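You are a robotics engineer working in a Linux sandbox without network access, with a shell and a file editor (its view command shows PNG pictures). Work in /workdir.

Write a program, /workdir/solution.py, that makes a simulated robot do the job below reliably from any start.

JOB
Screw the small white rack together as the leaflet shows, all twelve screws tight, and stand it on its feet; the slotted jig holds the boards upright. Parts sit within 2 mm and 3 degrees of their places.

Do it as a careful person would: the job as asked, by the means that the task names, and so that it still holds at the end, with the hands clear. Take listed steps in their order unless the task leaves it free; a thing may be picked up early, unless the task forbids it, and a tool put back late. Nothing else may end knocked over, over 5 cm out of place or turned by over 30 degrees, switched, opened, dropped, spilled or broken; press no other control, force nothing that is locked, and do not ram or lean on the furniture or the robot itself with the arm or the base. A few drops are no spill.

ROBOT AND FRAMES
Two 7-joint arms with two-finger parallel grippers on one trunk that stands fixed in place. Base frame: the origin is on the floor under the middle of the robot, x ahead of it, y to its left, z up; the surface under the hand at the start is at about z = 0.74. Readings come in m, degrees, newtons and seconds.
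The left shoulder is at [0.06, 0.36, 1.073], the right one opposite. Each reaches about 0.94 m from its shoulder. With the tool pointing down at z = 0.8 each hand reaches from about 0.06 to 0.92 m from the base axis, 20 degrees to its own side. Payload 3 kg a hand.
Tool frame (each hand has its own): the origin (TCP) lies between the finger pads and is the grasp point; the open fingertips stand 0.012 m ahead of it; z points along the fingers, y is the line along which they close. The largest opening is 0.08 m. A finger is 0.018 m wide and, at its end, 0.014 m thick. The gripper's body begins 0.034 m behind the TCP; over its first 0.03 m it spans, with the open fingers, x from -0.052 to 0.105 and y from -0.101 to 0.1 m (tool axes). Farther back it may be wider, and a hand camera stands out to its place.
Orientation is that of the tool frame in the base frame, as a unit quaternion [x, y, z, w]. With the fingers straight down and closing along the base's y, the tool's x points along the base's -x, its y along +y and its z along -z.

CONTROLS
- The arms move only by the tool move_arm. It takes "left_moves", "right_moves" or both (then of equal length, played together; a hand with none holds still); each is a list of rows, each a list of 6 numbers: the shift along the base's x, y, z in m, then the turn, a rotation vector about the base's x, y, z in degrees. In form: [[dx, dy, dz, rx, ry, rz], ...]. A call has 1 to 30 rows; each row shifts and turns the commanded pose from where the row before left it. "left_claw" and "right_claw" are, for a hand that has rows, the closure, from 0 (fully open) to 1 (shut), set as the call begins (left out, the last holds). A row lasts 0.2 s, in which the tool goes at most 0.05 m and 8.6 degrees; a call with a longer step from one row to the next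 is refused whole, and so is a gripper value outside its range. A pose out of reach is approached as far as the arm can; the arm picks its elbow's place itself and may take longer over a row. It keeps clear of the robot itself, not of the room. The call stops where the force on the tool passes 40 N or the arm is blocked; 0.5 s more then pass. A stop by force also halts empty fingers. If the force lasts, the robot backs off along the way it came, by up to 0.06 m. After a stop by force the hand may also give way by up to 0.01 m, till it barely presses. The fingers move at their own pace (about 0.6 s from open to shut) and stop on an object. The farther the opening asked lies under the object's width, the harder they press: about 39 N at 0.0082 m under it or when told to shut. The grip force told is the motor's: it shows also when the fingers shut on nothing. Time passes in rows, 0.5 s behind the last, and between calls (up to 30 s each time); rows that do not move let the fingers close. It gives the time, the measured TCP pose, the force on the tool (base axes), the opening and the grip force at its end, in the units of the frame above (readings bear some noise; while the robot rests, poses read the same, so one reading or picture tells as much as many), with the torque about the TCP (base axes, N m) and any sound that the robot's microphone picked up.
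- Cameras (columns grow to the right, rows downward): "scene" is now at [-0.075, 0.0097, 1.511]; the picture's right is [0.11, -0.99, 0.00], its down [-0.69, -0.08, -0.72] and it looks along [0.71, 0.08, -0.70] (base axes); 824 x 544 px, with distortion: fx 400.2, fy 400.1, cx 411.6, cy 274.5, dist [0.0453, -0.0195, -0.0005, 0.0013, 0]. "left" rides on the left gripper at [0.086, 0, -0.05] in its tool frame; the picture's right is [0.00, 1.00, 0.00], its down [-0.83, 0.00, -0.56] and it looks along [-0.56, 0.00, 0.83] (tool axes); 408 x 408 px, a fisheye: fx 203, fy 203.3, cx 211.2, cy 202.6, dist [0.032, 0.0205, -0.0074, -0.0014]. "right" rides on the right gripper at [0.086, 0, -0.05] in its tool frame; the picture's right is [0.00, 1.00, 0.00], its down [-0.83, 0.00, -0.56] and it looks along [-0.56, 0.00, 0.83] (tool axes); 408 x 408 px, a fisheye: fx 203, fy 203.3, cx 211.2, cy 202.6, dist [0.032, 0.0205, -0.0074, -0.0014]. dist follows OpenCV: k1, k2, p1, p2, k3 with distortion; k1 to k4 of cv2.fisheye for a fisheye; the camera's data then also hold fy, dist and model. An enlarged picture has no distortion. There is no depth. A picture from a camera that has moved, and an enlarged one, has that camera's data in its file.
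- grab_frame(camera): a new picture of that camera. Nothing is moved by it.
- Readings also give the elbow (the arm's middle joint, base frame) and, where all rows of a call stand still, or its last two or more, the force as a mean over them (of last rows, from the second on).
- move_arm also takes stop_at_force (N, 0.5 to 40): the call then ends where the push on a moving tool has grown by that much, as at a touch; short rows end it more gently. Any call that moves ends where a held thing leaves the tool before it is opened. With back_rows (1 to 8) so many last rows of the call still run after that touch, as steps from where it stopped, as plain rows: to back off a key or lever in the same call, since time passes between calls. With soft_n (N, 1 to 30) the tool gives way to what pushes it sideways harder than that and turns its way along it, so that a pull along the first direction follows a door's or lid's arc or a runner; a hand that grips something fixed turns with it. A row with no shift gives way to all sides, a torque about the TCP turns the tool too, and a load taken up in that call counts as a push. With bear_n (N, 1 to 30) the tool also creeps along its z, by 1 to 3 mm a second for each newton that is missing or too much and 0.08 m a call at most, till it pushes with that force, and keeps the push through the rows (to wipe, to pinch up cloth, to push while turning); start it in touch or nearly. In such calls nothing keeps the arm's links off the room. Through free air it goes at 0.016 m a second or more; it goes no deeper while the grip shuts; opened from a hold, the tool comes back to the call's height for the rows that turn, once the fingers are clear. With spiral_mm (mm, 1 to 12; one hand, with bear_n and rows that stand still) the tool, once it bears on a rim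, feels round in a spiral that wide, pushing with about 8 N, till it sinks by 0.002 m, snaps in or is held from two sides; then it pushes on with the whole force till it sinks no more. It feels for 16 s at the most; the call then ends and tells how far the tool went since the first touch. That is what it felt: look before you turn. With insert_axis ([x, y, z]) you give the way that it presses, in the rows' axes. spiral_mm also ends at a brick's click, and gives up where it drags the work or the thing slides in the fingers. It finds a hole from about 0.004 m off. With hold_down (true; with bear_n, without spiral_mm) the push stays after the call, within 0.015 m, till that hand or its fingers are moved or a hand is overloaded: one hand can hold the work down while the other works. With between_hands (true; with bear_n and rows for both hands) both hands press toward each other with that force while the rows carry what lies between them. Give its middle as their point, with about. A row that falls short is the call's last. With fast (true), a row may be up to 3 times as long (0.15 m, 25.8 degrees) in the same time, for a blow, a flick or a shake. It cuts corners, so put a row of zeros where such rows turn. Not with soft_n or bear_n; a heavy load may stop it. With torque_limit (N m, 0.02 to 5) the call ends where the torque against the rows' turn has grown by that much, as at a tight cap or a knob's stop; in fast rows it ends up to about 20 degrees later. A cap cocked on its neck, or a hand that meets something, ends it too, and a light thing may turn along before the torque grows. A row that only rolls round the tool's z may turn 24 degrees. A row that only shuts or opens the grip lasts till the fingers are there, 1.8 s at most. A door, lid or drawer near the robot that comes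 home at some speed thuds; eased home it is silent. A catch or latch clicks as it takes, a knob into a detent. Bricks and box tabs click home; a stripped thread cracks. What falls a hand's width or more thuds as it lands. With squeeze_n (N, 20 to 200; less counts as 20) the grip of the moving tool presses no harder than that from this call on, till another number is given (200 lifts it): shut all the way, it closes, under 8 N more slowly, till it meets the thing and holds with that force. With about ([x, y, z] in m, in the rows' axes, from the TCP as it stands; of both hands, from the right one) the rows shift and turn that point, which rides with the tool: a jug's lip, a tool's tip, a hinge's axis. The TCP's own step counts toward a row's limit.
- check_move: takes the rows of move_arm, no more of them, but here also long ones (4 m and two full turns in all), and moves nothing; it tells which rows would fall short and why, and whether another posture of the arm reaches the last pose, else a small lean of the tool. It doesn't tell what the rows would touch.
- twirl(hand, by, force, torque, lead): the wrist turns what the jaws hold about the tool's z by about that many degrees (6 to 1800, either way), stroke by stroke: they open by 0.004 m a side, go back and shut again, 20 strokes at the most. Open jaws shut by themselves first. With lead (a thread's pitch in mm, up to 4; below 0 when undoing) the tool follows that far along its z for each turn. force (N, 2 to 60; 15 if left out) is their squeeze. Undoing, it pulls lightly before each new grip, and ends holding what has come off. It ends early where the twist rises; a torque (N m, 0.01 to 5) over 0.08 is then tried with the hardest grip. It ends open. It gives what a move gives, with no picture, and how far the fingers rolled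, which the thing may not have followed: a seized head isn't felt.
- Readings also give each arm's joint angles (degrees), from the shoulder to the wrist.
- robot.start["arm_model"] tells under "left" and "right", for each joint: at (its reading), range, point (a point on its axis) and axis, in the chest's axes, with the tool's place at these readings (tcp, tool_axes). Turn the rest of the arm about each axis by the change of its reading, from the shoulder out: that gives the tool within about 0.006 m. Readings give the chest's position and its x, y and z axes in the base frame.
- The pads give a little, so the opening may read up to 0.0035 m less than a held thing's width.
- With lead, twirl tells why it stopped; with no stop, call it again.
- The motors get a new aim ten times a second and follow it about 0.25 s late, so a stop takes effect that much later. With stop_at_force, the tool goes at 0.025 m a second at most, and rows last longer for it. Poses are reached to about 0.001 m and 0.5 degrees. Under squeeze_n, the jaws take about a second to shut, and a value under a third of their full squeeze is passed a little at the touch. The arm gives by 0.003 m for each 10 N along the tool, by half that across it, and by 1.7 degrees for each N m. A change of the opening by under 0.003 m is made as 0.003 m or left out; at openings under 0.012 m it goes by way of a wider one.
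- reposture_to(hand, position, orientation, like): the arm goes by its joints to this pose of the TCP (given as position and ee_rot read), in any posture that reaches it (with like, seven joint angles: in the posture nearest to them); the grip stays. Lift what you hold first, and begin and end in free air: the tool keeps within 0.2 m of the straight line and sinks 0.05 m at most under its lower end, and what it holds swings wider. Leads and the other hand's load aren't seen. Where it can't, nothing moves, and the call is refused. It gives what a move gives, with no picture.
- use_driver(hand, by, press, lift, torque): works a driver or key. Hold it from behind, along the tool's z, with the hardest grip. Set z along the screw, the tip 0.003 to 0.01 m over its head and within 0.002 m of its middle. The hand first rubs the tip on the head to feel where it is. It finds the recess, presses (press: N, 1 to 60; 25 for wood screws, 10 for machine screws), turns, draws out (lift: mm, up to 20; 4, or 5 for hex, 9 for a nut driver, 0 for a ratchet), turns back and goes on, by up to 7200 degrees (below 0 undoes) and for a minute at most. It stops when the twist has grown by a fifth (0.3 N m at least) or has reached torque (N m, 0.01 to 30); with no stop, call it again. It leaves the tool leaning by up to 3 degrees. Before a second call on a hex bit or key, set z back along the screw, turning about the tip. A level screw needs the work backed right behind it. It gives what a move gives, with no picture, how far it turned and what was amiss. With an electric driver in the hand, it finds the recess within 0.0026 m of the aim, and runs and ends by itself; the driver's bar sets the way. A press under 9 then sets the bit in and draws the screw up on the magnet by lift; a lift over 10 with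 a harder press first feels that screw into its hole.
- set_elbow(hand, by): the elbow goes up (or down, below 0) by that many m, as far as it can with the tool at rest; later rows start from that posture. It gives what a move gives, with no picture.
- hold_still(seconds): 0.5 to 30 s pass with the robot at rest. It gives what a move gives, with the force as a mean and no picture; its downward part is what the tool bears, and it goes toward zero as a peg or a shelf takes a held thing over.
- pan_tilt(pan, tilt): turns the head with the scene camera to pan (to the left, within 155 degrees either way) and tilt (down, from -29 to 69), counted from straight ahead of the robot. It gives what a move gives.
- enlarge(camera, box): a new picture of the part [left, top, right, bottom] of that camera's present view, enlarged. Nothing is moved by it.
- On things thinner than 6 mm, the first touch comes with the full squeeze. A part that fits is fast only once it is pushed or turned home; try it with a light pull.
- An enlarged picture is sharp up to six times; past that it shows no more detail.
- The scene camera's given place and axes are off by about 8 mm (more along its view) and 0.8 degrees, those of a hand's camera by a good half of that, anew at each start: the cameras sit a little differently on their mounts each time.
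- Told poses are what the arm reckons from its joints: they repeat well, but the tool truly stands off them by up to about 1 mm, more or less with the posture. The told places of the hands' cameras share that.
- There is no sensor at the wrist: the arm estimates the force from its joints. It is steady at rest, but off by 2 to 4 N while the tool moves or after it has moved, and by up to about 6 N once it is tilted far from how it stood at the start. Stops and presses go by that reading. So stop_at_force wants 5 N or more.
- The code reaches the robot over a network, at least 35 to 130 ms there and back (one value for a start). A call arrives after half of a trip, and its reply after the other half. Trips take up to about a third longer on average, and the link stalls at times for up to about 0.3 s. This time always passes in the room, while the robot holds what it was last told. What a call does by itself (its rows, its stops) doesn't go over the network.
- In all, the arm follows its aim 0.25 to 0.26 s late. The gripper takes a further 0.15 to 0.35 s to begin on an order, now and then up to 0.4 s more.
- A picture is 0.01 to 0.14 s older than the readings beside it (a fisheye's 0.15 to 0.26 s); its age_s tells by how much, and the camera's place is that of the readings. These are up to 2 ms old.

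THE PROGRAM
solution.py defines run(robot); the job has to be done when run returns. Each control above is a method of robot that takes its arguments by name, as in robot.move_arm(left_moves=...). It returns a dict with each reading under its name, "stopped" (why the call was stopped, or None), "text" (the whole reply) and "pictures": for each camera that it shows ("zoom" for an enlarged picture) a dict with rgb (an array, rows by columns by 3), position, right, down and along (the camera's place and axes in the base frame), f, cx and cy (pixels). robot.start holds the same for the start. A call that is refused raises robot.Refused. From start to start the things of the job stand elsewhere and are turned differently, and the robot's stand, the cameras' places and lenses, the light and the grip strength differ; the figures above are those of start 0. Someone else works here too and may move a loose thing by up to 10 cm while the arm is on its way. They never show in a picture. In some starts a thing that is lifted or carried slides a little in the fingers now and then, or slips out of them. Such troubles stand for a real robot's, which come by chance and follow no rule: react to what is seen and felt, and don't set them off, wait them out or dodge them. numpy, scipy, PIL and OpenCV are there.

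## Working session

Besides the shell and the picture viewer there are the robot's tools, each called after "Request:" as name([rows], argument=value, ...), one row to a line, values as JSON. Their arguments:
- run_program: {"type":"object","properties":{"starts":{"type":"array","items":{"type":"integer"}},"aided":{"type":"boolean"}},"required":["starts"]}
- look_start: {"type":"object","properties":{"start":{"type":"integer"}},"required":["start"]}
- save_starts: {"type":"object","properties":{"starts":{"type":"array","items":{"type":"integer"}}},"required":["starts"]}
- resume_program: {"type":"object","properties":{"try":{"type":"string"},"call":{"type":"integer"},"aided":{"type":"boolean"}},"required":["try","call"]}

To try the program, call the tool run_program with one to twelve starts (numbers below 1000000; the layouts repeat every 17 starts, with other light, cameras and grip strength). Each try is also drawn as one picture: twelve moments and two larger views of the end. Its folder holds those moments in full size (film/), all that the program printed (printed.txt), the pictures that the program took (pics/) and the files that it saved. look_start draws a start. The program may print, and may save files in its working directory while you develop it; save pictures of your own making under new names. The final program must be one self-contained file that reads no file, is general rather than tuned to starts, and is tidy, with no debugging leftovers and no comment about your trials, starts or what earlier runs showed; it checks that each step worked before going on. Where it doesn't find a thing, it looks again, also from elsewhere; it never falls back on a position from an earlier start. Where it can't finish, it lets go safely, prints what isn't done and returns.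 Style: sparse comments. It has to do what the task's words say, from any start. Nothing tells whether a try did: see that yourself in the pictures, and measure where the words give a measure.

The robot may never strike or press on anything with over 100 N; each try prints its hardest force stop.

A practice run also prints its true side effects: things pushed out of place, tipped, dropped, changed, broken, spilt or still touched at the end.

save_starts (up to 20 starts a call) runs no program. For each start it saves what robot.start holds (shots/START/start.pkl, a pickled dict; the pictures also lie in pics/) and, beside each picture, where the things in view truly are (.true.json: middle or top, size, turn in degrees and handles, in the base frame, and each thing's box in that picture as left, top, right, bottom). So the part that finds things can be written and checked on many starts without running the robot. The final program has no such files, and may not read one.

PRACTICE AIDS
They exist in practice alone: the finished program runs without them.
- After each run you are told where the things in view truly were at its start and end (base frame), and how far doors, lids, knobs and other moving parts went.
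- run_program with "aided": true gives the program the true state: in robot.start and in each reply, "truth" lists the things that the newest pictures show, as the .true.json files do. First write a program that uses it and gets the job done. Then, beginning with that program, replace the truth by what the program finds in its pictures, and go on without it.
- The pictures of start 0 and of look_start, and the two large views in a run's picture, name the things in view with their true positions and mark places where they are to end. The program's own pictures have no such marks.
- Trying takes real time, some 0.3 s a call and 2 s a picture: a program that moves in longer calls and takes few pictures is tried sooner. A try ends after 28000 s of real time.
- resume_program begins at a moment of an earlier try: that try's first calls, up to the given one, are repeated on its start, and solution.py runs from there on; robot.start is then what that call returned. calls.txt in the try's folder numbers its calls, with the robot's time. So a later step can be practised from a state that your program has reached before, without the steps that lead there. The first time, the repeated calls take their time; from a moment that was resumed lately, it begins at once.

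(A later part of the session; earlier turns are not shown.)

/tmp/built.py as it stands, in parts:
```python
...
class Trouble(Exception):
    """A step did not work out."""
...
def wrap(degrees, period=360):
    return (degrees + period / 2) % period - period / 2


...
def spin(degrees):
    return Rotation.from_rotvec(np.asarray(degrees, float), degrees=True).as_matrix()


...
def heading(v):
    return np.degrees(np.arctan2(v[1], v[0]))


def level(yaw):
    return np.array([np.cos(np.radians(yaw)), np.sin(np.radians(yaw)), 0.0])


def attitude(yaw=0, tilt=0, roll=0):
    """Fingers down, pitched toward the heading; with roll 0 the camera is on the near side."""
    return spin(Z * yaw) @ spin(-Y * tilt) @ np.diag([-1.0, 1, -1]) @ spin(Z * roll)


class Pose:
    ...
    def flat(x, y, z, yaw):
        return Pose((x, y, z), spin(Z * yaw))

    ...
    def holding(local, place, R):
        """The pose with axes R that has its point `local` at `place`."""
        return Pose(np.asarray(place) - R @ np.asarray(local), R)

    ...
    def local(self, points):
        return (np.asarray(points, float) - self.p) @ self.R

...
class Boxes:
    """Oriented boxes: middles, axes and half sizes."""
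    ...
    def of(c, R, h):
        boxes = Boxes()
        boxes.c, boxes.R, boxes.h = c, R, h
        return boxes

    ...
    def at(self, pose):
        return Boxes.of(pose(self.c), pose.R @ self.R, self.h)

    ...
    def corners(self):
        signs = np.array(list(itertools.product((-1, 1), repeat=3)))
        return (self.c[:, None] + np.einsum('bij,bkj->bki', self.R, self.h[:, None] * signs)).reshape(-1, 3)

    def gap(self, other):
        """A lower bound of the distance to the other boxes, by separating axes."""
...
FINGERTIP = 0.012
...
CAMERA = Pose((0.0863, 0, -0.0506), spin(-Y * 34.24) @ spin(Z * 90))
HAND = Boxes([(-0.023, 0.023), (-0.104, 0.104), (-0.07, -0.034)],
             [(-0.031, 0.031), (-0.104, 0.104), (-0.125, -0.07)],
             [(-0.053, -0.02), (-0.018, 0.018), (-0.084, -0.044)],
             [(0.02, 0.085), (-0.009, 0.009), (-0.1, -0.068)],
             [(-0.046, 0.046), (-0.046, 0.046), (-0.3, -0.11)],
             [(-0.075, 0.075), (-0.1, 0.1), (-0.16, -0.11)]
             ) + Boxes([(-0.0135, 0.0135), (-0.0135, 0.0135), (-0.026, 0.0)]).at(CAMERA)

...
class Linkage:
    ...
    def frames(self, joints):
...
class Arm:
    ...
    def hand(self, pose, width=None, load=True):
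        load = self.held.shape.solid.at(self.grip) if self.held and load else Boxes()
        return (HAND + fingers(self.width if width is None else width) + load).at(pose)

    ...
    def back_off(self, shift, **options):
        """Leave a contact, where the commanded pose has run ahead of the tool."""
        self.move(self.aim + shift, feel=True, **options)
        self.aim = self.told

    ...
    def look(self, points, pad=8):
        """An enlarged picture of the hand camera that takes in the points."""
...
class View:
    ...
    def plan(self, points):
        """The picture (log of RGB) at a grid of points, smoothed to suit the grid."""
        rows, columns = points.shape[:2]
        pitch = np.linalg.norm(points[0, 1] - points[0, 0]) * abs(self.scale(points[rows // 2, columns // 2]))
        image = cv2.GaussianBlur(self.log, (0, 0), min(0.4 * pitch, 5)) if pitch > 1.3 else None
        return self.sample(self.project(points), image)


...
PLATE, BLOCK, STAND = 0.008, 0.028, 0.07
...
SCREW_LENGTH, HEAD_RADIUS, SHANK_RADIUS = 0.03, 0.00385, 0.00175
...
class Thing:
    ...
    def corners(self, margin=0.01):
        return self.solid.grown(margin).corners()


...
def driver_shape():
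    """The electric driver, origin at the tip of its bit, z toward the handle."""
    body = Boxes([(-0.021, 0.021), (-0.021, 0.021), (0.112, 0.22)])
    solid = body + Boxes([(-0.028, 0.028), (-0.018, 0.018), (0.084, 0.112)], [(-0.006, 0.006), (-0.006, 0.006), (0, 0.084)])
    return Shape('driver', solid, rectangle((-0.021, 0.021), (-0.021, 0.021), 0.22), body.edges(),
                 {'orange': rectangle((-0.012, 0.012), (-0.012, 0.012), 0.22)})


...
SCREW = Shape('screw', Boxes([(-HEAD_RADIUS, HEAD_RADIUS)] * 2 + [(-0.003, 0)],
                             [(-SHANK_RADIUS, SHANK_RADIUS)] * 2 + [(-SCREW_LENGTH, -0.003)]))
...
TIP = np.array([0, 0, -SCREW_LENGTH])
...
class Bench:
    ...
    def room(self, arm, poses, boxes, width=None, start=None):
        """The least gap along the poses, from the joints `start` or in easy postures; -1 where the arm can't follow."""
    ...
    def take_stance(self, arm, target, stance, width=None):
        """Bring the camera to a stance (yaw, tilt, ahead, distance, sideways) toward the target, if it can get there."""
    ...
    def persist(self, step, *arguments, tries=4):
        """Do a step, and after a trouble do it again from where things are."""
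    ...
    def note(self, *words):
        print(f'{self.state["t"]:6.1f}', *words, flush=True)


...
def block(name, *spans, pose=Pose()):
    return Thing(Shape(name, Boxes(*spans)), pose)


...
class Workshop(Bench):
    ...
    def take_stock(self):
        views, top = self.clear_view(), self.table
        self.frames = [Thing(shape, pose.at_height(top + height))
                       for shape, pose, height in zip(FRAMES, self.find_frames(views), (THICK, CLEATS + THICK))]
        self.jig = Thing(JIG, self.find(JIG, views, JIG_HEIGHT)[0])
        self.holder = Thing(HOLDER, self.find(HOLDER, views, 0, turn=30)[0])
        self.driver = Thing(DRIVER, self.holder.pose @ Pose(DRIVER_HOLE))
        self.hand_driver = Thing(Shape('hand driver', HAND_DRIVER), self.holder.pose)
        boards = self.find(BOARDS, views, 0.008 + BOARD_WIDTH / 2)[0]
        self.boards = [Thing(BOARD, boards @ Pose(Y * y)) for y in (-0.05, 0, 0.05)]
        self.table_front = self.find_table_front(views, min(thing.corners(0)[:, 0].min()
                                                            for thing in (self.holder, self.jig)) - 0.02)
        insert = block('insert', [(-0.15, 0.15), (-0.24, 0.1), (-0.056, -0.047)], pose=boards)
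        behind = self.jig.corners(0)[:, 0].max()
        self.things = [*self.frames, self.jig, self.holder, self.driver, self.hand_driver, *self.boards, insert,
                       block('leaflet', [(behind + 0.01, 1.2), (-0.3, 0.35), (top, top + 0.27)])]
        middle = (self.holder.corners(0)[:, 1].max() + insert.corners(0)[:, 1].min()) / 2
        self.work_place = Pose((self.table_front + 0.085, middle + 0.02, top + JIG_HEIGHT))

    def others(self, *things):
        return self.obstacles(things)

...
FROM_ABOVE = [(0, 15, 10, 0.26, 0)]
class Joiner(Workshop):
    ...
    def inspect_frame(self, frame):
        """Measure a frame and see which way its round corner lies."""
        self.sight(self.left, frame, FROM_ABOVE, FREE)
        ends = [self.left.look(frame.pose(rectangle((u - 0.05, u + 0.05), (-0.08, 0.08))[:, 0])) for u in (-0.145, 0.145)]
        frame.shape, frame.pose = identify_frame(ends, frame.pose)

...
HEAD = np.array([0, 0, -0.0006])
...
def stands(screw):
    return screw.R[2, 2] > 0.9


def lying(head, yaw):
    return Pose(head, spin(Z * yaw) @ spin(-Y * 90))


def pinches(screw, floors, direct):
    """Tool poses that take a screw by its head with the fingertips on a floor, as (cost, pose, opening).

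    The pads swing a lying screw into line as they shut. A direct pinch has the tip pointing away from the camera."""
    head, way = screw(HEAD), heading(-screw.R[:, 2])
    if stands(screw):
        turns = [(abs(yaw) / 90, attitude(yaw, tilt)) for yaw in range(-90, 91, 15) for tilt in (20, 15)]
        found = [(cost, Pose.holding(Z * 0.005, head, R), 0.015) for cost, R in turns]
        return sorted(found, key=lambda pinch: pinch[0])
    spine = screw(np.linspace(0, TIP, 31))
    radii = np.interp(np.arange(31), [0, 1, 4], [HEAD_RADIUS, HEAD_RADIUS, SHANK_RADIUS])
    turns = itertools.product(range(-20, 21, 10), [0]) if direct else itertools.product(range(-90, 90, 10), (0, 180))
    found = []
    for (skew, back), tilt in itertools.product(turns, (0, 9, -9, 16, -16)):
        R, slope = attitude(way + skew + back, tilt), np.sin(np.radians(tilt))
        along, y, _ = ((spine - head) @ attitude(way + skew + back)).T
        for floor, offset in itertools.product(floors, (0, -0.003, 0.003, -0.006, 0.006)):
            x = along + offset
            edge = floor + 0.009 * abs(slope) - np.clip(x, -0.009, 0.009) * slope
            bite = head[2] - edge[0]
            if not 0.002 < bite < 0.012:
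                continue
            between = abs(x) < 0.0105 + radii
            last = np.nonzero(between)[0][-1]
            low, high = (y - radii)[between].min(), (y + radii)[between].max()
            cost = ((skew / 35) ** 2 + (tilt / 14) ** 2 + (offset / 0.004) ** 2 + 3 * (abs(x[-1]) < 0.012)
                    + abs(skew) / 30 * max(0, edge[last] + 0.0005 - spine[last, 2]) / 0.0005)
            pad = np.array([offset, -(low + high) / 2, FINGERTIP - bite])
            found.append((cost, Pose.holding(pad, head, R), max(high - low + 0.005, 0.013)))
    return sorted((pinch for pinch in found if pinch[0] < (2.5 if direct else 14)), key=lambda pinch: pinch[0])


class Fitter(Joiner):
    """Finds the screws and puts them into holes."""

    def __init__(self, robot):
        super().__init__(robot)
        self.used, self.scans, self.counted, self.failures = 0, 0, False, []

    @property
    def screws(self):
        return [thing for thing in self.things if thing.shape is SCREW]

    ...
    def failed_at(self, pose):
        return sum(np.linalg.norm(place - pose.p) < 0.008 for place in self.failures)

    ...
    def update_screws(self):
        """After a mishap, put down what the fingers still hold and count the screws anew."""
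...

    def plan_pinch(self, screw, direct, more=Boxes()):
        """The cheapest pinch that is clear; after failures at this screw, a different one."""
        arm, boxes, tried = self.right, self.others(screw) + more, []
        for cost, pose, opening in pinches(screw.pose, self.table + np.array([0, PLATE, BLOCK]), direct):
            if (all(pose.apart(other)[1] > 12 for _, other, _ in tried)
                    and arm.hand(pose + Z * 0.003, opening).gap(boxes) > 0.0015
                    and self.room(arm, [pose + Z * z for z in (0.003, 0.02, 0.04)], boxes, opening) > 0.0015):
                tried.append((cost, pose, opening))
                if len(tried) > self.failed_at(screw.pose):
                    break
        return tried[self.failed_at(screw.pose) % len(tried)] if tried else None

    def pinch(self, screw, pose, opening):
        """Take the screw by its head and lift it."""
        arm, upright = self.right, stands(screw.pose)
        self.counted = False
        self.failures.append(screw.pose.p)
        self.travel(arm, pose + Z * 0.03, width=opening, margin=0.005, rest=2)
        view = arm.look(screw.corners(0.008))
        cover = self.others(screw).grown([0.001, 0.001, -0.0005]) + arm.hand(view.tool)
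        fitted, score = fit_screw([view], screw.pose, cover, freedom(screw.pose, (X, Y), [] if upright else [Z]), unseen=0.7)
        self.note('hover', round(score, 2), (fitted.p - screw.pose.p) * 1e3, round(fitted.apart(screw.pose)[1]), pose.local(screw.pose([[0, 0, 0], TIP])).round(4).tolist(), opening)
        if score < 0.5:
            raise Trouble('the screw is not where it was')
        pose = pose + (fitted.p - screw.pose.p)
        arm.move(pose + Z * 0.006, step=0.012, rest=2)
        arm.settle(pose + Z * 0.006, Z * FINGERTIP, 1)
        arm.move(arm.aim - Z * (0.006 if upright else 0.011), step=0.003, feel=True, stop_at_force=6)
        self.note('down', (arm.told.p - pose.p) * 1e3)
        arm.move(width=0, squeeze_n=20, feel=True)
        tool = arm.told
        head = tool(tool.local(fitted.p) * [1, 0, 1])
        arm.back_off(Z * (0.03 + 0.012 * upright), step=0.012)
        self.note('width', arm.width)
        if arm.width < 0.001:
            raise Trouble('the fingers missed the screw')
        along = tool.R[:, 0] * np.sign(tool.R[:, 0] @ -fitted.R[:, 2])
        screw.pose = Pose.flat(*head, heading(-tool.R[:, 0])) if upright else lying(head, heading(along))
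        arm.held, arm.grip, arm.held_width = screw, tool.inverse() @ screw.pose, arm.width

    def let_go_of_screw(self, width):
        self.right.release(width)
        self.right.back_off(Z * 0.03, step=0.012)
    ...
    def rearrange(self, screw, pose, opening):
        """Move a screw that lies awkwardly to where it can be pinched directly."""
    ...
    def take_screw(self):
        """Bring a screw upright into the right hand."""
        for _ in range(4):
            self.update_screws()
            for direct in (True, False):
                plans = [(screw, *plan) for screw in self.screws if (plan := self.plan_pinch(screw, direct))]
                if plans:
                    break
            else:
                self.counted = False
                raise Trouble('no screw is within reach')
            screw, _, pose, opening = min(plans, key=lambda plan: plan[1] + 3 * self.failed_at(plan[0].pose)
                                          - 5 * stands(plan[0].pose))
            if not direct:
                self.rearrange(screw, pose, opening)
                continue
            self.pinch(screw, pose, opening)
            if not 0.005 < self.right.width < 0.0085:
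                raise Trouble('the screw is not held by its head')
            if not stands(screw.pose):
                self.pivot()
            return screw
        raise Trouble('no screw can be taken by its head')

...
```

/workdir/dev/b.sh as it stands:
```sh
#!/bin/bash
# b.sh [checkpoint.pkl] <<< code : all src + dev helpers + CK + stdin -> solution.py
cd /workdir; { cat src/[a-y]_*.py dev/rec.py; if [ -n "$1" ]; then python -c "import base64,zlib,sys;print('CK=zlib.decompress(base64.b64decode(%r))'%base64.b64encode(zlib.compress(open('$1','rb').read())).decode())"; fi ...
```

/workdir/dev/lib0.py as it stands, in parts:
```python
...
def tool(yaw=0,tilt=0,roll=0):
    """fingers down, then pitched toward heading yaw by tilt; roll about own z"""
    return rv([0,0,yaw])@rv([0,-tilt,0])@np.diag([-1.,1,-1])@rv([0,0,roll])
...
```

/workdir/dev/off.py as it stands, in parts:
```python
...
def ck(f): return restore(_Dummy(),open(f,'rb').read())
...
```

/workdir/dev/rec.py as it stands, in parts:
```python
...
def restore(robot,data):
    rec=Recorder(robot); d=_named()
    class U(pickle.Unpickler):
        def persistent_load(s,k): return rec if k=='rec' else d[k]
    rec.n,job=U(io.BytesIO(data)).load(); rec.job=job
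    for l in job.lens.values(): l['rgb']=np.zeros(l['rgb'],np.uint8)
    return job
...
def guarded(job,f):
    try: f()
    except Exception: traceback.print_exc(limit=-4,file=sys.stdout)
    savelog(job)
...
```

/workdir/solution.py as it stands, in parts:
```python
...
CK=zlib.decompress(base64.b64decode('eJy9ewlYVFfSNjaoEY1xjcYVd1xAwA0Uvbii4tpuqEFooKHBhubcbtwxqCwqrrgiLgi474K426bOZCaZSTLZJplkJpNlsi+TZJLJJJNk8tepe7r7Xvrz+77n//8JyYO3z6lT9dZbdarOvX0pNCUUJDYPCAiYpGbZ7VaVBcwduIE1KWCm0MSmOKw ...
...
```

View /tmp/a.png

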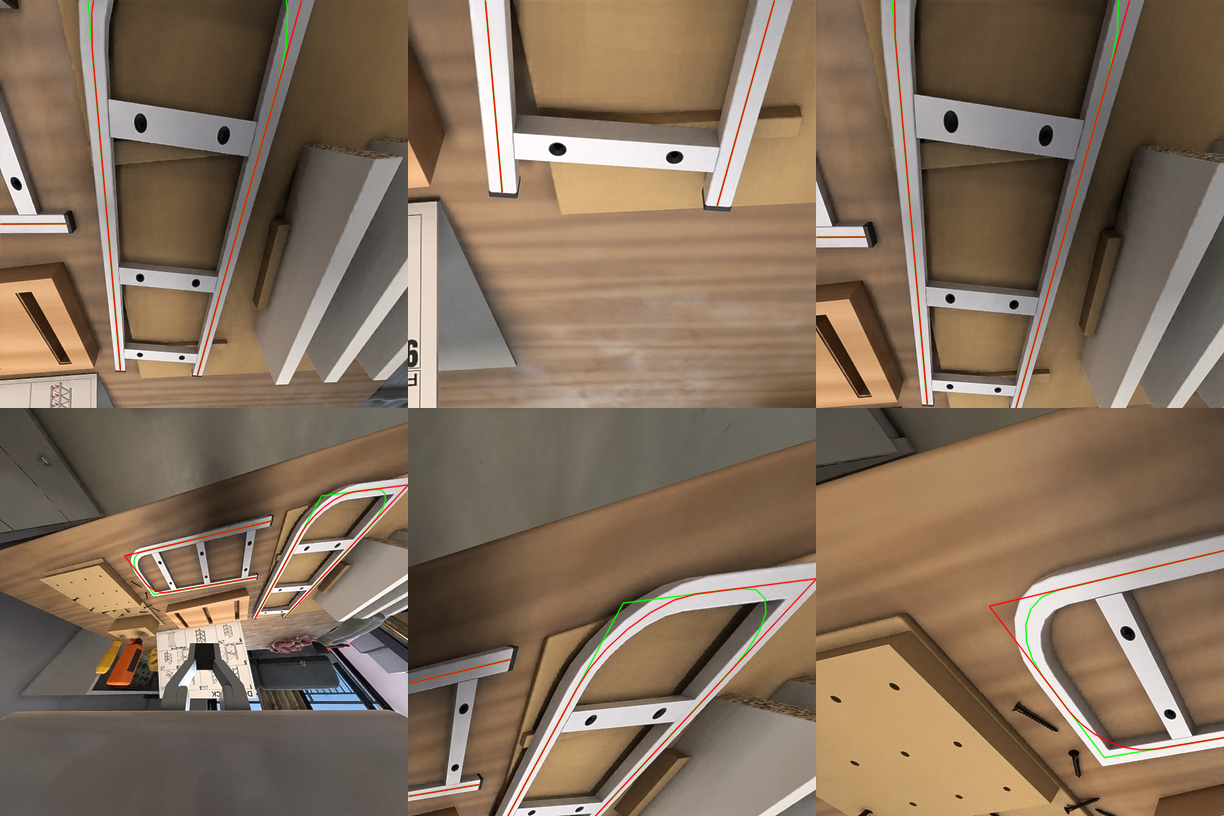

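```bash
cd /workdir && cat > dev/ed.py <<'EOF'
import glob
def F(f): return glob.glob(f'/workdir/src/{f}*.py')[0]
def sub(f,a,b):
    f=F(f); s=open(f).read(); assert s.count(a)==1,(f,a[:60],s.count(a)); open(f,'w').write(s.replace(a,b))
def between(f,a,z,b):
    f=F(f); s=open(f).read(); assert s.count(a)==1,(f,a,s.count(a)); i=s.index(a); j=s.index(z,i+1) if z else len(s); open(f,'w').write(s[:i]+b+s[j:])
EOF
python - <<'EOF'
exec(open('/workdir/dev/ed.py').read())
sub('b_','''             [(-0.031, 0.031), (-0.104, 0.104), (-0.125, -0.07)],
''','''             [(-0.029, 0.029), (-0.104, 0.104), (-0.15, -0.07)],
''')
sub('b_','''             [(-0.046, 0.046), (-0.046, 0.046), (-0.3, -0.11)],
             [(-0.075, 0.075), (-0.1, 0.1), (-0.16, -0.11)]
''','''             [(-0.046, 0.046), (-0.046, 0.046), (-0.3, -0.11)]
''')
between('g_','''        behind = self.jig.corners''','''        middle = (self.holder''','''        self.things = [*self.frames, self.jig, self.holder, self.driver, self.hand_driver, *self.boards, insert,
                       self.backdrop(self.jig, 0.5, 0.05), self.backdrop(self.frames[1], 0.05, 0.3)]
''')
sub('g_','''    def others(self, *things):''','''    def backdrop(self, thing, right, left):
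        """The space behind a thing, where the leaflet leans."""
        x = max(thing.corners(0)[:, 0].max(), self.holder.corners(0)[:, 0].max()) + 0.035
        y = thing.corners(0)[:, 1]
        return block('backdrop', [(0, 0.3), (y.min() - right, y.max() + left), (0, 0.32)],
                     pose=Pose((x, 0, self.table), spin(Y * 20)))

    def others(self, *things):''')
sub('g_','self.backdrop(self.jig, 0.5, 0.05), self.backdrop(self.frames[1], 0.05, 0.3)','self.backdrop(self.jig, 0.5, 0), self.backdrop(self.frames[1], 0.1, 0.3)')
sub('h_','''        ends = [self.left.look(''','''        self.take_stance(self.left, frame.pose.p - X * 0.12 * abs(frame.pose.R[0, 0]), FROM_ABOVE[0])
        ends = [self.left.look(''')
between('i_','def pinches(','class Fitter','''def pinches(screw, floors, direct):
    """Tool poses that take a screw, as (cost, pose, opening), the best first.

    The fingertips stand on a floor, and the pads swing a lying screw into line as they shut.
    A direct pinch is one by the head, with the tip pointing away from the camera."""
    way = heading(-screw.R[:, 2])
    if stands(screw):
        return [(abs(yaw) / 90, Pose.holding(Z * 0.005, screw(HEAD), attitude(yaw, tilt)), 0.015)
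                for yaw in sorted(range(-90, 91, 15), key=abs) for tilt in (20, 15)]
    spine = screw(np.linspace(HEAD, TIP, 31))
    radii = np.interp(np.arange(31), [0, 3], [HEAD_RADIUS, SHANK_RADIUS])
    found = []
    for yaw, tilt in itertools.product(range(-20, 21, 10) if direct else range(0, 360, 10), (0, 8, -8, 14, -14, 20)):
        R, slope, skew = attitude(way + yaw, tilt), np.sin(np.radians(tilt)), abs(wrap(yaw, 180))
        along, y, _ = (spine @ attitude(way + yaw)).T
        for k, offset in itertools.product([0] if direct else [0, 10, 17, 23], (0, -0.003, 0.003, -0.006, 0.006)):
            x = along - along[k] + offset
            between = np.nonzero(abs(x) < 0.0105 + radii)[0]
            for floor in floors:
                bites = spine[:, 2] - floor - 0.009 * abs(slope) + np.clip(x, -0.009, 0.009) * slope
                if not (0.0008 if k else 0.002) < bites[k] < 0.012:
                    continue
                low, high = (y - radii)[between].min(), (y + radii)[between].max()
                cost = ((skew / 35) ** 2 + (tilt / 14) ** 2 + (offset / 0.004) ** 2 + 2.5 * (k > 0)
                        + 3 * (abs(x[[0, -1]]).max() < 0.012)
                        + skew / 30 * np.clip(1 - bites[between[[0, -1]]].min() / 0.0005, 0, 3))
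                pad = np.array([offset, y[k] - (low + high) / 2, FINGERTIP - bites[k]])
                if cost < (3 if direct else 20):
                    found.append((cost, Pose.holding(pad, spine[k], R), max(high - low + 0.005, 0.013)))
    return sorted(found, key=lambda pinch: pinch[0])


''')
between('i_','''        head = tool(tool.local(fitted.p)''','''        arm.held, arm.grip, arm.held_width = screw''','''        arm.back_off(Z * (0.03 + 0.012 * upright), step=0.012)
        self.note('width', arm.width)
        if arm.width < 0.001:
            raise Trouble('the fingers missed the screw')
        depths = np.linspace(0, SCREW_LENGTH, 31)
        spine = tool.local(fitted(-Z * depths[:, None]))
        k = 0 if arm.width > 0.0045 else abs(spine[:, 0]).argmin()
        held, way = tool(spine[k] * [1, 0, 1]), heading(tool.R[:, 0] * np.sign(spine[-1, 0] - spine[0, 0]))
        screw.pose = Pose.flat(*held, heading(-tool.R[:, 0])) if upright else lying(held - level(way) * depths[k], way)
''')
EOF
cat > /tmp/v.py <<'EOF'
exec(open('dev/off.py').read())
j=ck('runs/034_start20/ck_gathered.pkl')
j.things=[t for t in j.things if t.shape.name!='leaflet']+[j.backdrop(j.jig,0.5,0)]
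for s in j.screws:
    t=time.time()
    d=j.plan_pinch(s,True); n=j.plan_pinch(s,False)
    print(j.holder.pose.local(s.pose.p).round(3),round(heading(-s.pose.R[:,2])),d and round(d[0],1),n and (round(n[0],1),round(heading(-n[1].R[:,0])),round(np.degrees(np.arcsin(-n[1].R[2,0]))),(n[1].local(s.pose([[0,0,0],TIP]))*1e3).round().tolist()),round(time.time()-t,1))
EOF
python /tmp/v.py
```

```text
[-0.115 -0.128  0.005] 129 0.0 (np.float64(0.0), 129, 0, [[1.0, 0.0, 8.0], [-29.0, 0.0, 10.0]]) 0.2
[-0.06  -0.12   0.005] 162 0.0 (np.float64(0.0), 162, 0, [[1.0, 0.0, 8.0], [-29.0, -0.0, 10.0]]) 0.2
[-0.037 -0.001  0.033] -11 0.0 (np.float64(0.0), -11, 0, [[1.0, -0.0, 8.0], [-29.0, 0.0, 10.0]]) 0.2
[-0.03  -0.042  0.033] -17 0.0 (np.float64(0.0), -17, 0, [[1.0, -0.0, 8.0], [-29.0, -0.0, 10.0]]) 0.2
[ 0.041 -0.11   0.005] 87 0.4 (np.float64(0.3), -93, -8, [[-1.0, 0.0, 9.0], [29.0, 0.0, 4.0]]) 0.2
[0.094 0.123 0.005] -85 None None 1.6
[0.027 0.093 0.01 ] -115 None (np.float64(17.0), 5, 8, [[-5.0, 12.0, 14.0], [9.0, -14.0, 10.0]]) 2.9
[-0.008 -0.13   0.005] 64 0.0 (np.float64(0.0), 64, 0, [[1.0, -0.0, 8.0], [-29.0, -0.0, 14.0]]) 0.1
[0.049 0.025 0.013] 164 None None 4.2
[0.008 0.057 0.013] -74 None None 3.2
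[0.044 0.015 0.013] -104 None None 3.2
[ 0.    -0.052  0.013] 32 None (np.float64(3.5), 22, 8, [[22.0, -4.0, 6.0], [-7.0, 2.0, 12.0]]) 1.0
```

```bash
cd /workdir && cat > /tmp/v.py <<'EOF'
exec(open('dev/off.py').read())
j=ck('runs/034_start20/ck_gathered.pkl')
j.things=[t for t in j.things if t.shape.name!='leaflet']+[j.backdrop(j.jig,0.5,0)]
print(j.holder.pose.local(j.jig.corners(0)).round(3)[::2])
for s in [j.screws[k] for k in (5,6,8,9,10)]:
    P=pinches(s.pose,j.table+np.array([0,PLATE,BLOCK]),False)
    b=j.others(*j.screws); o2=sum((t.solid for t in j.screws if t is not s),Boxes())
    G=[(j.right.hand(p+Z*.003,o).gap(b),j.right.hand(p,o).gap(o2),c,p,o) for c,p,o in P]
    ok=[g for g in G if g[0]>0.0015]
    print(j.holder.pose.local(s.pose.p).round(3),len(P),len(ok))
    for g,g2,c,p,o in (ok[:3]+sorted(ok,key=lambda g:-g[1])[:2] or sorted(G,key=lambda g:-g[0])[:2]):
        H=j.right.hand(p+Z*.003,o)
        print('   ',round(g,4),round(g2,4),round(c,1),round(heading(-p.R[:,0])),round(np.degrees(np.arcsin(-p.R[2,0]))),(p.local(s.pose([[0,0,0],TIP]))*1e3).round().tolist(),round(j.room(j.right,[p+Z*.003],b,o),4),
          [(t.shape.name,k) for t in j.things if t.shape is not SCREW for k in range(len(H.c)) if Boxes.of(H.c[k:k+1],H.R[k:k+1],H.h[k:k+1]).gap(t.solid)<0.0015])
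EOF
python /tmp/v.py
```

```text
[[0.004 0.177 0.002]
 [0.008 0.447 0.002]
 [0.124 0.175 0.002]
 [0.128 0.445 0.002]]
[0.094 0.123 0.005] 2622 0
    -0.0012 0.0315 1.4 125 -8 [[-1.0, -3.0, 9.0], [25.0, 12.0, 15.0]] -0.0012 [('holder', 0), ('driver', 3), ('driver', 5)]
    -0.0013 0.034 0.9 -85 8 [[-2.0, -0.0, 10.0], [-32.0, -0.0, 16.0]] -0.0013 [('holder', 2), ('backdrop', 0)]
[0.027 0.093 0.01 ] 4932 2
    0.0031 0.0021 17.0 5 8 [[-5.0, 12.0, 14.0], [9.0, -14.0, 10.0]] 0.0031 []
    0.0046 0.0021 17.0 -175 -8 [[5.0, -12.0, 14.0], [-9.0, 14.0, 10.0]] 0.0046 []
    0.0031 0.0021 17.0 5 8 [[-5.0, 12.0, 14.0], [9.0, -14.0, 10.0]] 0.0031 []
    0.0046 0.0021 17.0 -175 -8 [[5.0, -12.0, 14.0], [-9.0, 14.0, 10.0]] 0.0046 []
[0.049 0.025 0.013] 6942 2
    0.0021 0.0003 7.9 -6 20 [[-16.0, -3.0, 17.0], [12.0, 2.0, 9.0]] 0.0021 []
    0.003 -0.0027 9.1 4 20 [[-15.0, -6.0, 17.0], [12.0, 5.0, 9.0]] 0.003 []
    0.0021 0.0003 7.9 -6 20 [[-16.0, -3.0, 17.0], [12.0, 2.0, 9.0]] 0.0021 []
    0.003 -0.0027 9.1 4 20 [[-15.0, -6.0, 17.0], [12.0, 5.0, 9.0]] 0.003 []
[0.008 0.057 0.013] 5324 7
    0.0023 -0.003 16.6 -4 8 [[6.0, 13.0, 9.0], [-3.0, -15.0, 15.0]] 0.0023 []
    0.0022 -0.0031 17.4 -4 8 [[6.0, 13.0, 9.0], [-3.0, -15.0, 15.0]] 0.0022 []
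    0.0025 -0.0028 18.8 6 8 [[6.0, 14.0, 9.0], [2.0, -15.0, 15.0]] 0.0025 []
    0.0019 -0.0019 19.5 6 14 [[6.0, 14.0, 9.0], [2.0, -15.0, 15.0]] 0.0019 []
    0.0022 -0.0026 19.6 6 8 [[4.0, 14.0, 9.0], [0.0, -15.0, 15.0]] 0.0022 []
[0.044 0.015 0.013] 5294 0
    -0.0004 -0.0051 17.1 -4 8 [[-3.0, 14.0, 10.0], [3.0, -15.0, 15.0]] -0.0004 [('holder', 0), ('driver', 4)]
    -0.0004 -0.0051 17.1 176 -8 [[3.0, -14.0, 10.0], [-3.0, 15.0, 15.0]] -0.0004 [('holder', 0), ('driver', 4)]
```

```bash
cd /workdir && python - <<'EOF'
exec(open('/workdir/dev/ed.py').read())
between('i_','def pinches(','class Fitter','''def pinches(screw, floors, direct, boxes):
    """Tool poses that take a screw, as (cost, pose, opening), the best first.

    The fingertips stand on a floor, and the pads swing a lying screw into line as they shut.
    A direct pinch is one by the head, with the tip pointing away from the camera."""
    way = heading(-screw.R[:, 2])
    if stands(screw):
        return [(abs(yaw) / 90, Pose.holding(Z * 0.005, screw(HEAD), attitude(yaw, tilt)), 0.015)
                for yaw in sorted(range(-90, 91, 15), key=abs) for tilt in (20, 15)]
    spine = screw(np.linspace(HEAD, TIP, 31))
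    radii = np.interp(np.arange(31), [0, 3], [HEAD_RADIUS, SHANK_RADIUS])
    found = []
    for yaw, tilt in itertools.product(np.arange(0, 360, 7.5), (0, 7, -7, 11, -11, 16, -16, 21)):
        R, slope, skew = attitude(yaw, tilt), np.sin(np.radians(tilt)), abs(wrap(yaw - way, 180))
        if direct and abs(wrap(yaw - way)) > 25 or HAND.at(Pose.holding(Z * 0.008, spine[12], R)).gap(boxes) < -0.018:
            continue
        along, y, _ = (spine @ attitude(yaw)).T
        for k, offset in itertools.product([0] if direct else [0, 10, 17, 23], (0, -0.003, 0.003, -0.006, 0.006)):
            x = along - along[k] + offset
            between = np.nonzero(abs(x) < 0.0105 + radii)[0]
            for floor in floors:
                bites = spine[:, 2] - floor - 0.009 * abs(slope) + np.clip(x, -0.009, 0.009) * slope
                if not (0.002 if direct else 0.0005) < bites[k] < 0.012:
                    continue
                low, high = (y - radii)[between].min(), (y + radii)[between].max()
                cost = ((skew / 35) ** 2 + (tilt / 14) ** 2 + (offset / 0.004) ** 2 + 2.5 * (k > 0)
                        + 3 * (abs(x[[0, -1]]).max() < 0.012) + max(0, 2 - bites[k] / 0.001)
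                        + skew / 45 * np.clip(1 - bites[between[[0, -1]]].min() / 0.0007, 0, 3))
                pad = np.array([offset, y[k] - (low + high) / 2, FINGERTIP - bites[k]])
                found.append((cost, Pose.holding(pad, spine[k], R), max(high - low + 0.005, 0.013)))
    return sorted(found, key=lambda pinch: pinch[0])


''')
between('i_','    def plan_pinch(','    def pinch(self','''    def plan_pinch(self, screw, direct, more=Boxes()):
        """The cheapest pinch, where a tight place and each like pinch that has failed add to the cost; or None."""
        arm, walls = self.right, self.others(*self.screws) + more
        neighbours = sum((thing.solid for thing in self.screws if thing is not screw), Boxes())
        best, limit = None, 3.5 if direct else 40
        for cost, pose, opening in pinches(screw.pose, self.table + np.array([0, PLATE, BLOCK]), direct, walls):
            if cost >= limit:
                break
            gap = arm.hand(pose + Z * 0.003, opening).gap(walls)
            if gap < -0.001:
                continue
            jaws = Boxes([(-0.009, 0.009), (-opening / 2 - 0.015, opening / 2 + 0.015), (0, FINGERTIP)]).at(pose)
            cost += max(0, 0.002 - gap) / 0.0005 + 4 * np.clip(1 - jaws.gap(neighbours) / 0.0015, 0, 2)
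            cost += sum(1 + 5 * (distance < 0.004 and angle < 10) for distance, angle in map(pose.apart, self.failures)
                        if distance < 0.03)
            if cost < limit and self.room(arm, [pose + Z * z for z in (0.003, 0.02, 0.04)], walls, opening) > -0.001:
                best, limit = (cost, pose, opening), cost
        return best

''')
sub('i_','''        return sum(np.linalg.norm(place - pose.p) < 0.008 for place in self.failures)''','''        return sum(np.linalg.norm(tool(Z * FINGERTIP) - pose(TIP / 3)) < 0.018 for tool in self.failures)''')
sub('i_','self.failures.append(screw.pose.p)','self.failures.append(pose)')
sub('i_','''            screw, _, pose, opening = min(plans, key=lambda plan: plan[1] + 3 * self.failed_at(plan[0].pose)
                                          - 5 * stands(plan[0].pose))''','''            screw, _, pose, opening = min(plans, key=lambda plan: plan[1] - 5 * stands(plan[0].pose))''')
sub('d_','''Boxes([(-0.028, 0.028), (-0.018, 0.018), (0.084, 0.112)], [(-0.006, 0.006), (-0.006, 0.006), (0, 0.084)])''','''Boxes([(-0.017, 0.017), (-0.017, 0.017), (0.084, 0.112)], [(-0.028, 0.028), (-0.005, 0.005), (0.096, 0.108)],
                         [(-0.004, 0.004), (-0.004, 0.004), (0, 0.084)])''')
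sub('b_','''HAND = Boxes([(-0.023, 0.023), (-0.104, 0.104), (-0.07, -0.034)],''','''HAND = Boxes([(-0.022, 0.022), (-0.104, 0.104), (-0.07, -0.034)],''')
EOF
cat > /tmp/v.py <<'EOF'
exec(open('dev/off.py').read())
j=ck('runs/034_start20/ck_gathered.pkl'); j.failures=[]
j.things=[t for t in j.things if t.shape.name!='leaflet']+[j.backdrop(j.jig,0.5,0)]
for s in j.screws:
    t=time.time()
    d=j.plan_pinch(s,True); n=j.plan_pinch(s,False)
    print(j.holder.pose.local(s.pose.p).round(3),round(heading(-s.pose.R[:,2])),d and round(float(d[0]),1),n and (round(float(n[0]),1),round(heading(-n[1].R[:,0])),round(np.degrees(np.arcsin(-n[1].R[2,0]))),(n[1].local(s.pose([[0,0,0],TIP]))*1e3).round().tolist()),round(time.time()-t,1))
EOF
python /tmp/v.py
dev/b.sh runs/034_start20/ck_gathered.pkl <<'EOF'
def run(robot):
    j=restore(robot,CK); L,R=j.left,j.right; j.failures=[]
    j.things=[t for t in j.things if t.shape.name!='leaflet']+[j.backdrop(j.jig,0.5,0)]
    def go():
        j.robot.tag='more'
        def more():
            for _ in range(7):
                j.update_screws()
                hard=[(s,p) for s in j.screws if not j.plan_pinch(s,True) and s.pose.p[2]<j.table+BLOCK and (p:=j.plan_pinch(s,False))]
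                j.note('hard',[round(float(p[0]),1) for s,p in hard])
                if not hard: return
                s,p=min(hard,key=lambda h:h[1][0])
                j.rearrange(s,*p[1:])
        j.persist(more,tries=5)
    guarded(j,go)
EOF
```

```text
[-0.115 -0.128  0.005] 129 0.0 (0.0, 128, 0, [[1.0, -0.0, 8.0], [-29.0, 1.0, 10.0]]) 0.5
[-0.06  -0.12   0.005] 162 0.1 (0.1, -8, 0, [[-1.0, -0.0, 8.0], [29.0, 6.0, 10.0]]) 0.5
[-0.037 -0.001  0.033] -11 0.0 (0.0, -8, 0, [[1.0, 0.0, 8.0], [-29.0, -2.0, 10.0]]) 0.4
[-0.03  -0.042  0.033] -17 0.0 (0.0, -15, 0, [[1.0, 0.0, 8.0], [-29.0, -1.0, 10.0]]) 0.4
[ 0.041 -0.11   0.005] 87 0.7 (0.3, -90, -7, [[-1.0, -0.0, 9.0], [29.0, 1.0, 4.0]]) 0.3
[0.094 0.123 0.005] -85 None (3.4, 128, -7, [[6.0, -1.0, 10.0], [30.0, 15.0, 15.0]]) 0.4
[0.027 0.093 0.01 ] -115 None (5.8, 90, -16, [[2.0, -1.0, 7.0], [29.0, 11.0, 13.0]]) 0.7
[-0.008 -0.13   0.005] 64 0.0 (0.0, -120, 0, [[-1.0, 0.0, 8.0], [29.0, -2.0, 14.0]]) 0.3
[0.049 0.025 0.013] 164 None (5.8, -15, 16, [[-20.0, -0.0, 16.0], [10.0, 0.0, 10.0]]) 1.0
[0.008 0.057 0.013] -74 None (21.3, 0, 7, [[3.0, 13.0, 9.0], [-4.0, -15.0, 15.0]]) 1.8
[0.044 0.015 0.013] -104 None (21.4, 0, 16, [[6.0, 12.0, 9.0], [14.0, -16.0, 13.0]]) 0.7
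[ 0.    -0.052  0.013] 32 None (3.8, 22, 7, [[20.0, -3.0, 7.0], [-9.0, 2.0, 13.0]]) 1.0
```

Request:
resume_program(try="034_start20", call=125)

```text
start 20: the program ran to its end; ended at 409 s after 157 calls; force stops 0; side effects: none; picture: runs/036_start20/film.png
truly, at the start (base frame, m): small ladder frame middle [0.645, -0.05, 0.747], turned -90.0 degrees; small shelf board middle [0.717, 0.403, 0.795], turned 0.0 degrees; small shelf board middle [0.717, 0.353, 0.795], turned 0.0 degrees; small shelf board middle [0.717, 0.303, 0.795], turned 0.0 degrees; small ladder frame middle [0.716, 0.196, 0.765], turned 0.0 degrees; electric cross screwdriver middle [0.822, -0.306, 0.901], turned -90.0 degrees; cross screwdriver middle [0.824, -0.395, 0.843], turned -90.0 degrees; way bar (green end pushed in: it drives in; red: o middle [0.817, -0.306, 0.85], slid to 0.005 (shut -0.005, open 0.005); screw holder middle [0.73, -0.35, 0.775], turned -90.0 degrees; electric cross screwdriver shaft middle [0.823, -0.305, 0.797], turned to -0.1 degrees (shut 0.0, open 360.0); shelf board insert middle [0.717, 0.278, 0.755], turned -90.0 degrees; slotted jig middle [0.797, -0.038, 0.76], turned -90.0 degrees
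truly, at the end (base frame, m): small ladder frame middle [0.717, 0.195, 0.779], turned -1.0 degrees; small shelf board middle [0.717, 0.403, 0.795], turned 0.0 degrees; small shelf board middle [0.717, 0.353, 0.795], turned 0.0 degrees; small shelf board middle [0.717, 0.303, 0.795], turned 0.0 degrees; small ladder frame middle [0.716, 0.196, 0.765], turned 0.0 degrees; black screw middle [0.717, -0.354, 0.77], turned -86.0 degrees; black screw middle [0.672, -0.394, 0.77], turned -79.0 degrees; black screw middle [0.666, -0.35, 0.77], turned -69.0 degrees; black screw middle [0.605, -0.467, 0.743], turned -171.0 degrees; black screw middle [0.714, -0.313, 0.77], turned -102.0 degrees; black screw middle [0.717, -0.4, 0.77], turned -98.0 degrees; black screw middle [0.655, -0.466, 0.743], turned -137.0 degrees; black screw middle [0.667, -0.301, 0.77], turned -89.0 degrees; black screw middle [0.624, -0.342, 0.77], turned 118.0 degrees; black screw middle [0.619, -0.394, 0.77], turned -60.0 degrees; screw holder middle [0.73, -0.347, 0.775], turned -91.0 degrees
truly, parts that move: way bar (green end pushed in: it drives in; red: o slides from -5 (shut) to 5 (open) mm: 5 at the start, 5 to 5 on the way, 5 at the end; electric cross screwdriver shaft turns from 0 (shut) to 360 (open) degrees: -0.1 at the start, -0.1 to -0.1 on the way, -0.1 at the end
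```

```bash
cd /workdir; cat $(ls -d runs/*/ | tail -1)notes.txt | sed 's/np.float64//g' | cut -c1-220
```

```text
 152.6 #125 hard [3.4, 5.8, 5.8, 21.3, 21.4, 3.8]
 164.6 #127 hover 0.87 [-0.4967 -0.8273  0.    ] 6 [[0.0055, -0.0011, 0.0099], [0.0303, 0.0149, 0.0151]] 0.014264697585713134
 167.8 #130 down [ 0.1091  0.0454 -0.5684]
 170.8 #132 width 0.0059
 179.2 #138 laid 1.0 [ 0.652  -0.0192  0.    ] -24
 179.2 #138 hard [5.8, 5.8, 21.3, 21.4, 3.8]
 191.0 #140 hover 0.7 [0.1661 0.9809 0.    ] 0 [[0.0197, -0.003, 0.0068], [-0.0093, 0.0017, 0.0125]] 0.013
 195.4 #144 down [ 0.0056 -0.2733 -0.5312]
 197.9 #146 width 0.0028
 204.7 #152 laid 1.0 [ 0.6216 -0.6209  0.    ] 0
 204.7 #152 hard [5.8, 5.8, 21.3, 21.4]
 214.3 #154 hover 1.0 [-0.1314  0.6373  0.    ] 1 [[0.0025, -0.0013, 0.0067], [0.0289, 0.0114, 0.0129]] 0.014731592173599425
 218.4 #158 down [ 0.0928 -0.3496  3.9165]
 221.1 #160 width 0.0062
 228.7 #166 laid 1.0 [ 0.7678 -0.0686  0.    ] -9
 228.7 #166 hard [5.8, 16.2, 21.4]
 240.9 #169 hover 0.96 [0.5689 2.9316 0.    ] 2 [[-0.0196, -0.0002, 0.0162], [0.0097, 0.0001, 0.01]] 0.013
 245.3 #173 down [-0.0323  0.3534 -1.0937]
 248.3 #175 width 0.0025
 261.7 #182 laid 1.0 [-2.773  -0.8284  0.    ] 0
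 261.7 #182 hard [13.3, 13.4]
 272.2 #185 hover 0.7 [0. 0. 0.] 0 [[0.0031, 0.0134, 0.0089], [-0.0041, -0.015, 0.0153]] 0.038427186794211914
 276.7 #189 down [ 0.0214  0.1535 -0.5317]
 284.2 #191 width 0.0
 284.2 #191 the fingers missed the screw; trying again
 291.8 #207 edges holder True 1590 0.64 [ 0.729  -0.3484  0.7385] [ 0.    0.   -0.81]
 291.8 #207 holes holder 145 0.99 [ 0.7294 -0.3485  0.7389] [ 0.    0.   -0.84]
 291.8 #207 screws 12 [((-0.114), (-0.132), (0.005), 129), ((-0.032), (-0.004), (0.033), -11), ((-0.079), (-0.001), (0.033), -9), ((-0.032), (0.042), (0.033), -26), ((-0.076), (-0.047), (0.033), -2), ((-0.027), (-0.05), 
 291.8 #207 hard [5.9, 4.6]
 306.5 #209 hover 0.83 [0.2734 0.6553 0.    ] 2 [[0.0199, 0.0019, 0.0068], [-0.0094, -0.0011, 0.0125]] 0.013
 309.6 #212 down [-0.4621 -0.1231 -0.388 ]
 311.9 #214 width 0.0028
 318.1 #220 laid 1.0 [-1.9534  1.22    0.    ] -1
 318.1 #220 hard [5.9]
 322.0 #222 hover 0.96 [-0.0377  1.5845  0.    ] 2 [[0.0028, 0.0119, 0.0099], [0.0133, -0.0162, 0.009]] 0.035380192658802594
 326.4 #226 down [ 0.5463  0.0383 -0.777 ]
 329.7 #228 width 0.0
 329.7 #228 the fingers missed the screw; trying again
 338.1 #244 edges holder True 1668 0.62 [ 0.7291 -0.3483  0.7389] [ 0.    0.   -0.82]
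 338.1 #244 holes holder 140 0.9 [ 0.7294 -0.3486  0.7395] [ 0.    0.   -0.84]
 338.1 #244 screws 12 [((-0.125), (-0.047), (0.033), -1), ((-0.079), (-0.001), (0.033), -8), ((-0.031), (0.041), (0.033), -25), ((-0.078), (0.046), (0.033), 0), ((-0.027), (-0.049), (0.033), -11), ((-0.029), (-0.004), (0
 338.1 #244 hard [8.9]
 356.4 #246 hover 0.7 [0. 0. 0.] 0 [[-0.0058, -0.0093, 0.009], [-0.0151, 0.0192, 0.0086]] 0.030171786391533836
 359.7 #249 down [-0.7985 -0.087  -0.8838]
 363.0 #251 width 0.0
 363.0 #251 the fingers missed the screw; trying again
 376.1 #268 edges holder True 1565 0.58 [ 0.7293 -0.3483  0.7385] [ 0.    0.   -0.86]
 376.1 #268 holes holder 135 0.99 [ 0.7294 -0.3484  0.7391] [ 0.    0.   -0.81]
 376.1 #268 screws 12 [((-0.114), (-0.132), (0.005), 129), ((-0.125), (-0.047), (0.033), -2), ((-0.075), (-0.047), (0.033), -2), ((-0.078), (0.046), (0.033), -1), ((0.042), (-0.11), (0.005), 85), ((-0.079), (-0.001), (0.
 376.1 #268 hard [6.0]
 390.5 #270 hover 0.79 [1.3021 1.0294 0.    ] 1 [[-0.0004, 0.0077, 0.0099], [0.0175, -0.0163, 0.0118]] 0.027064165825846805
 394.8 #274 down [ 0.0596  0.2436 -0.7261]
 397.9 #276 width 0.0065
 409.2 #282 laid 0.96 [ 3.1492 -1.0277  0.    ] 12
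 409.2 #282 hard []
```

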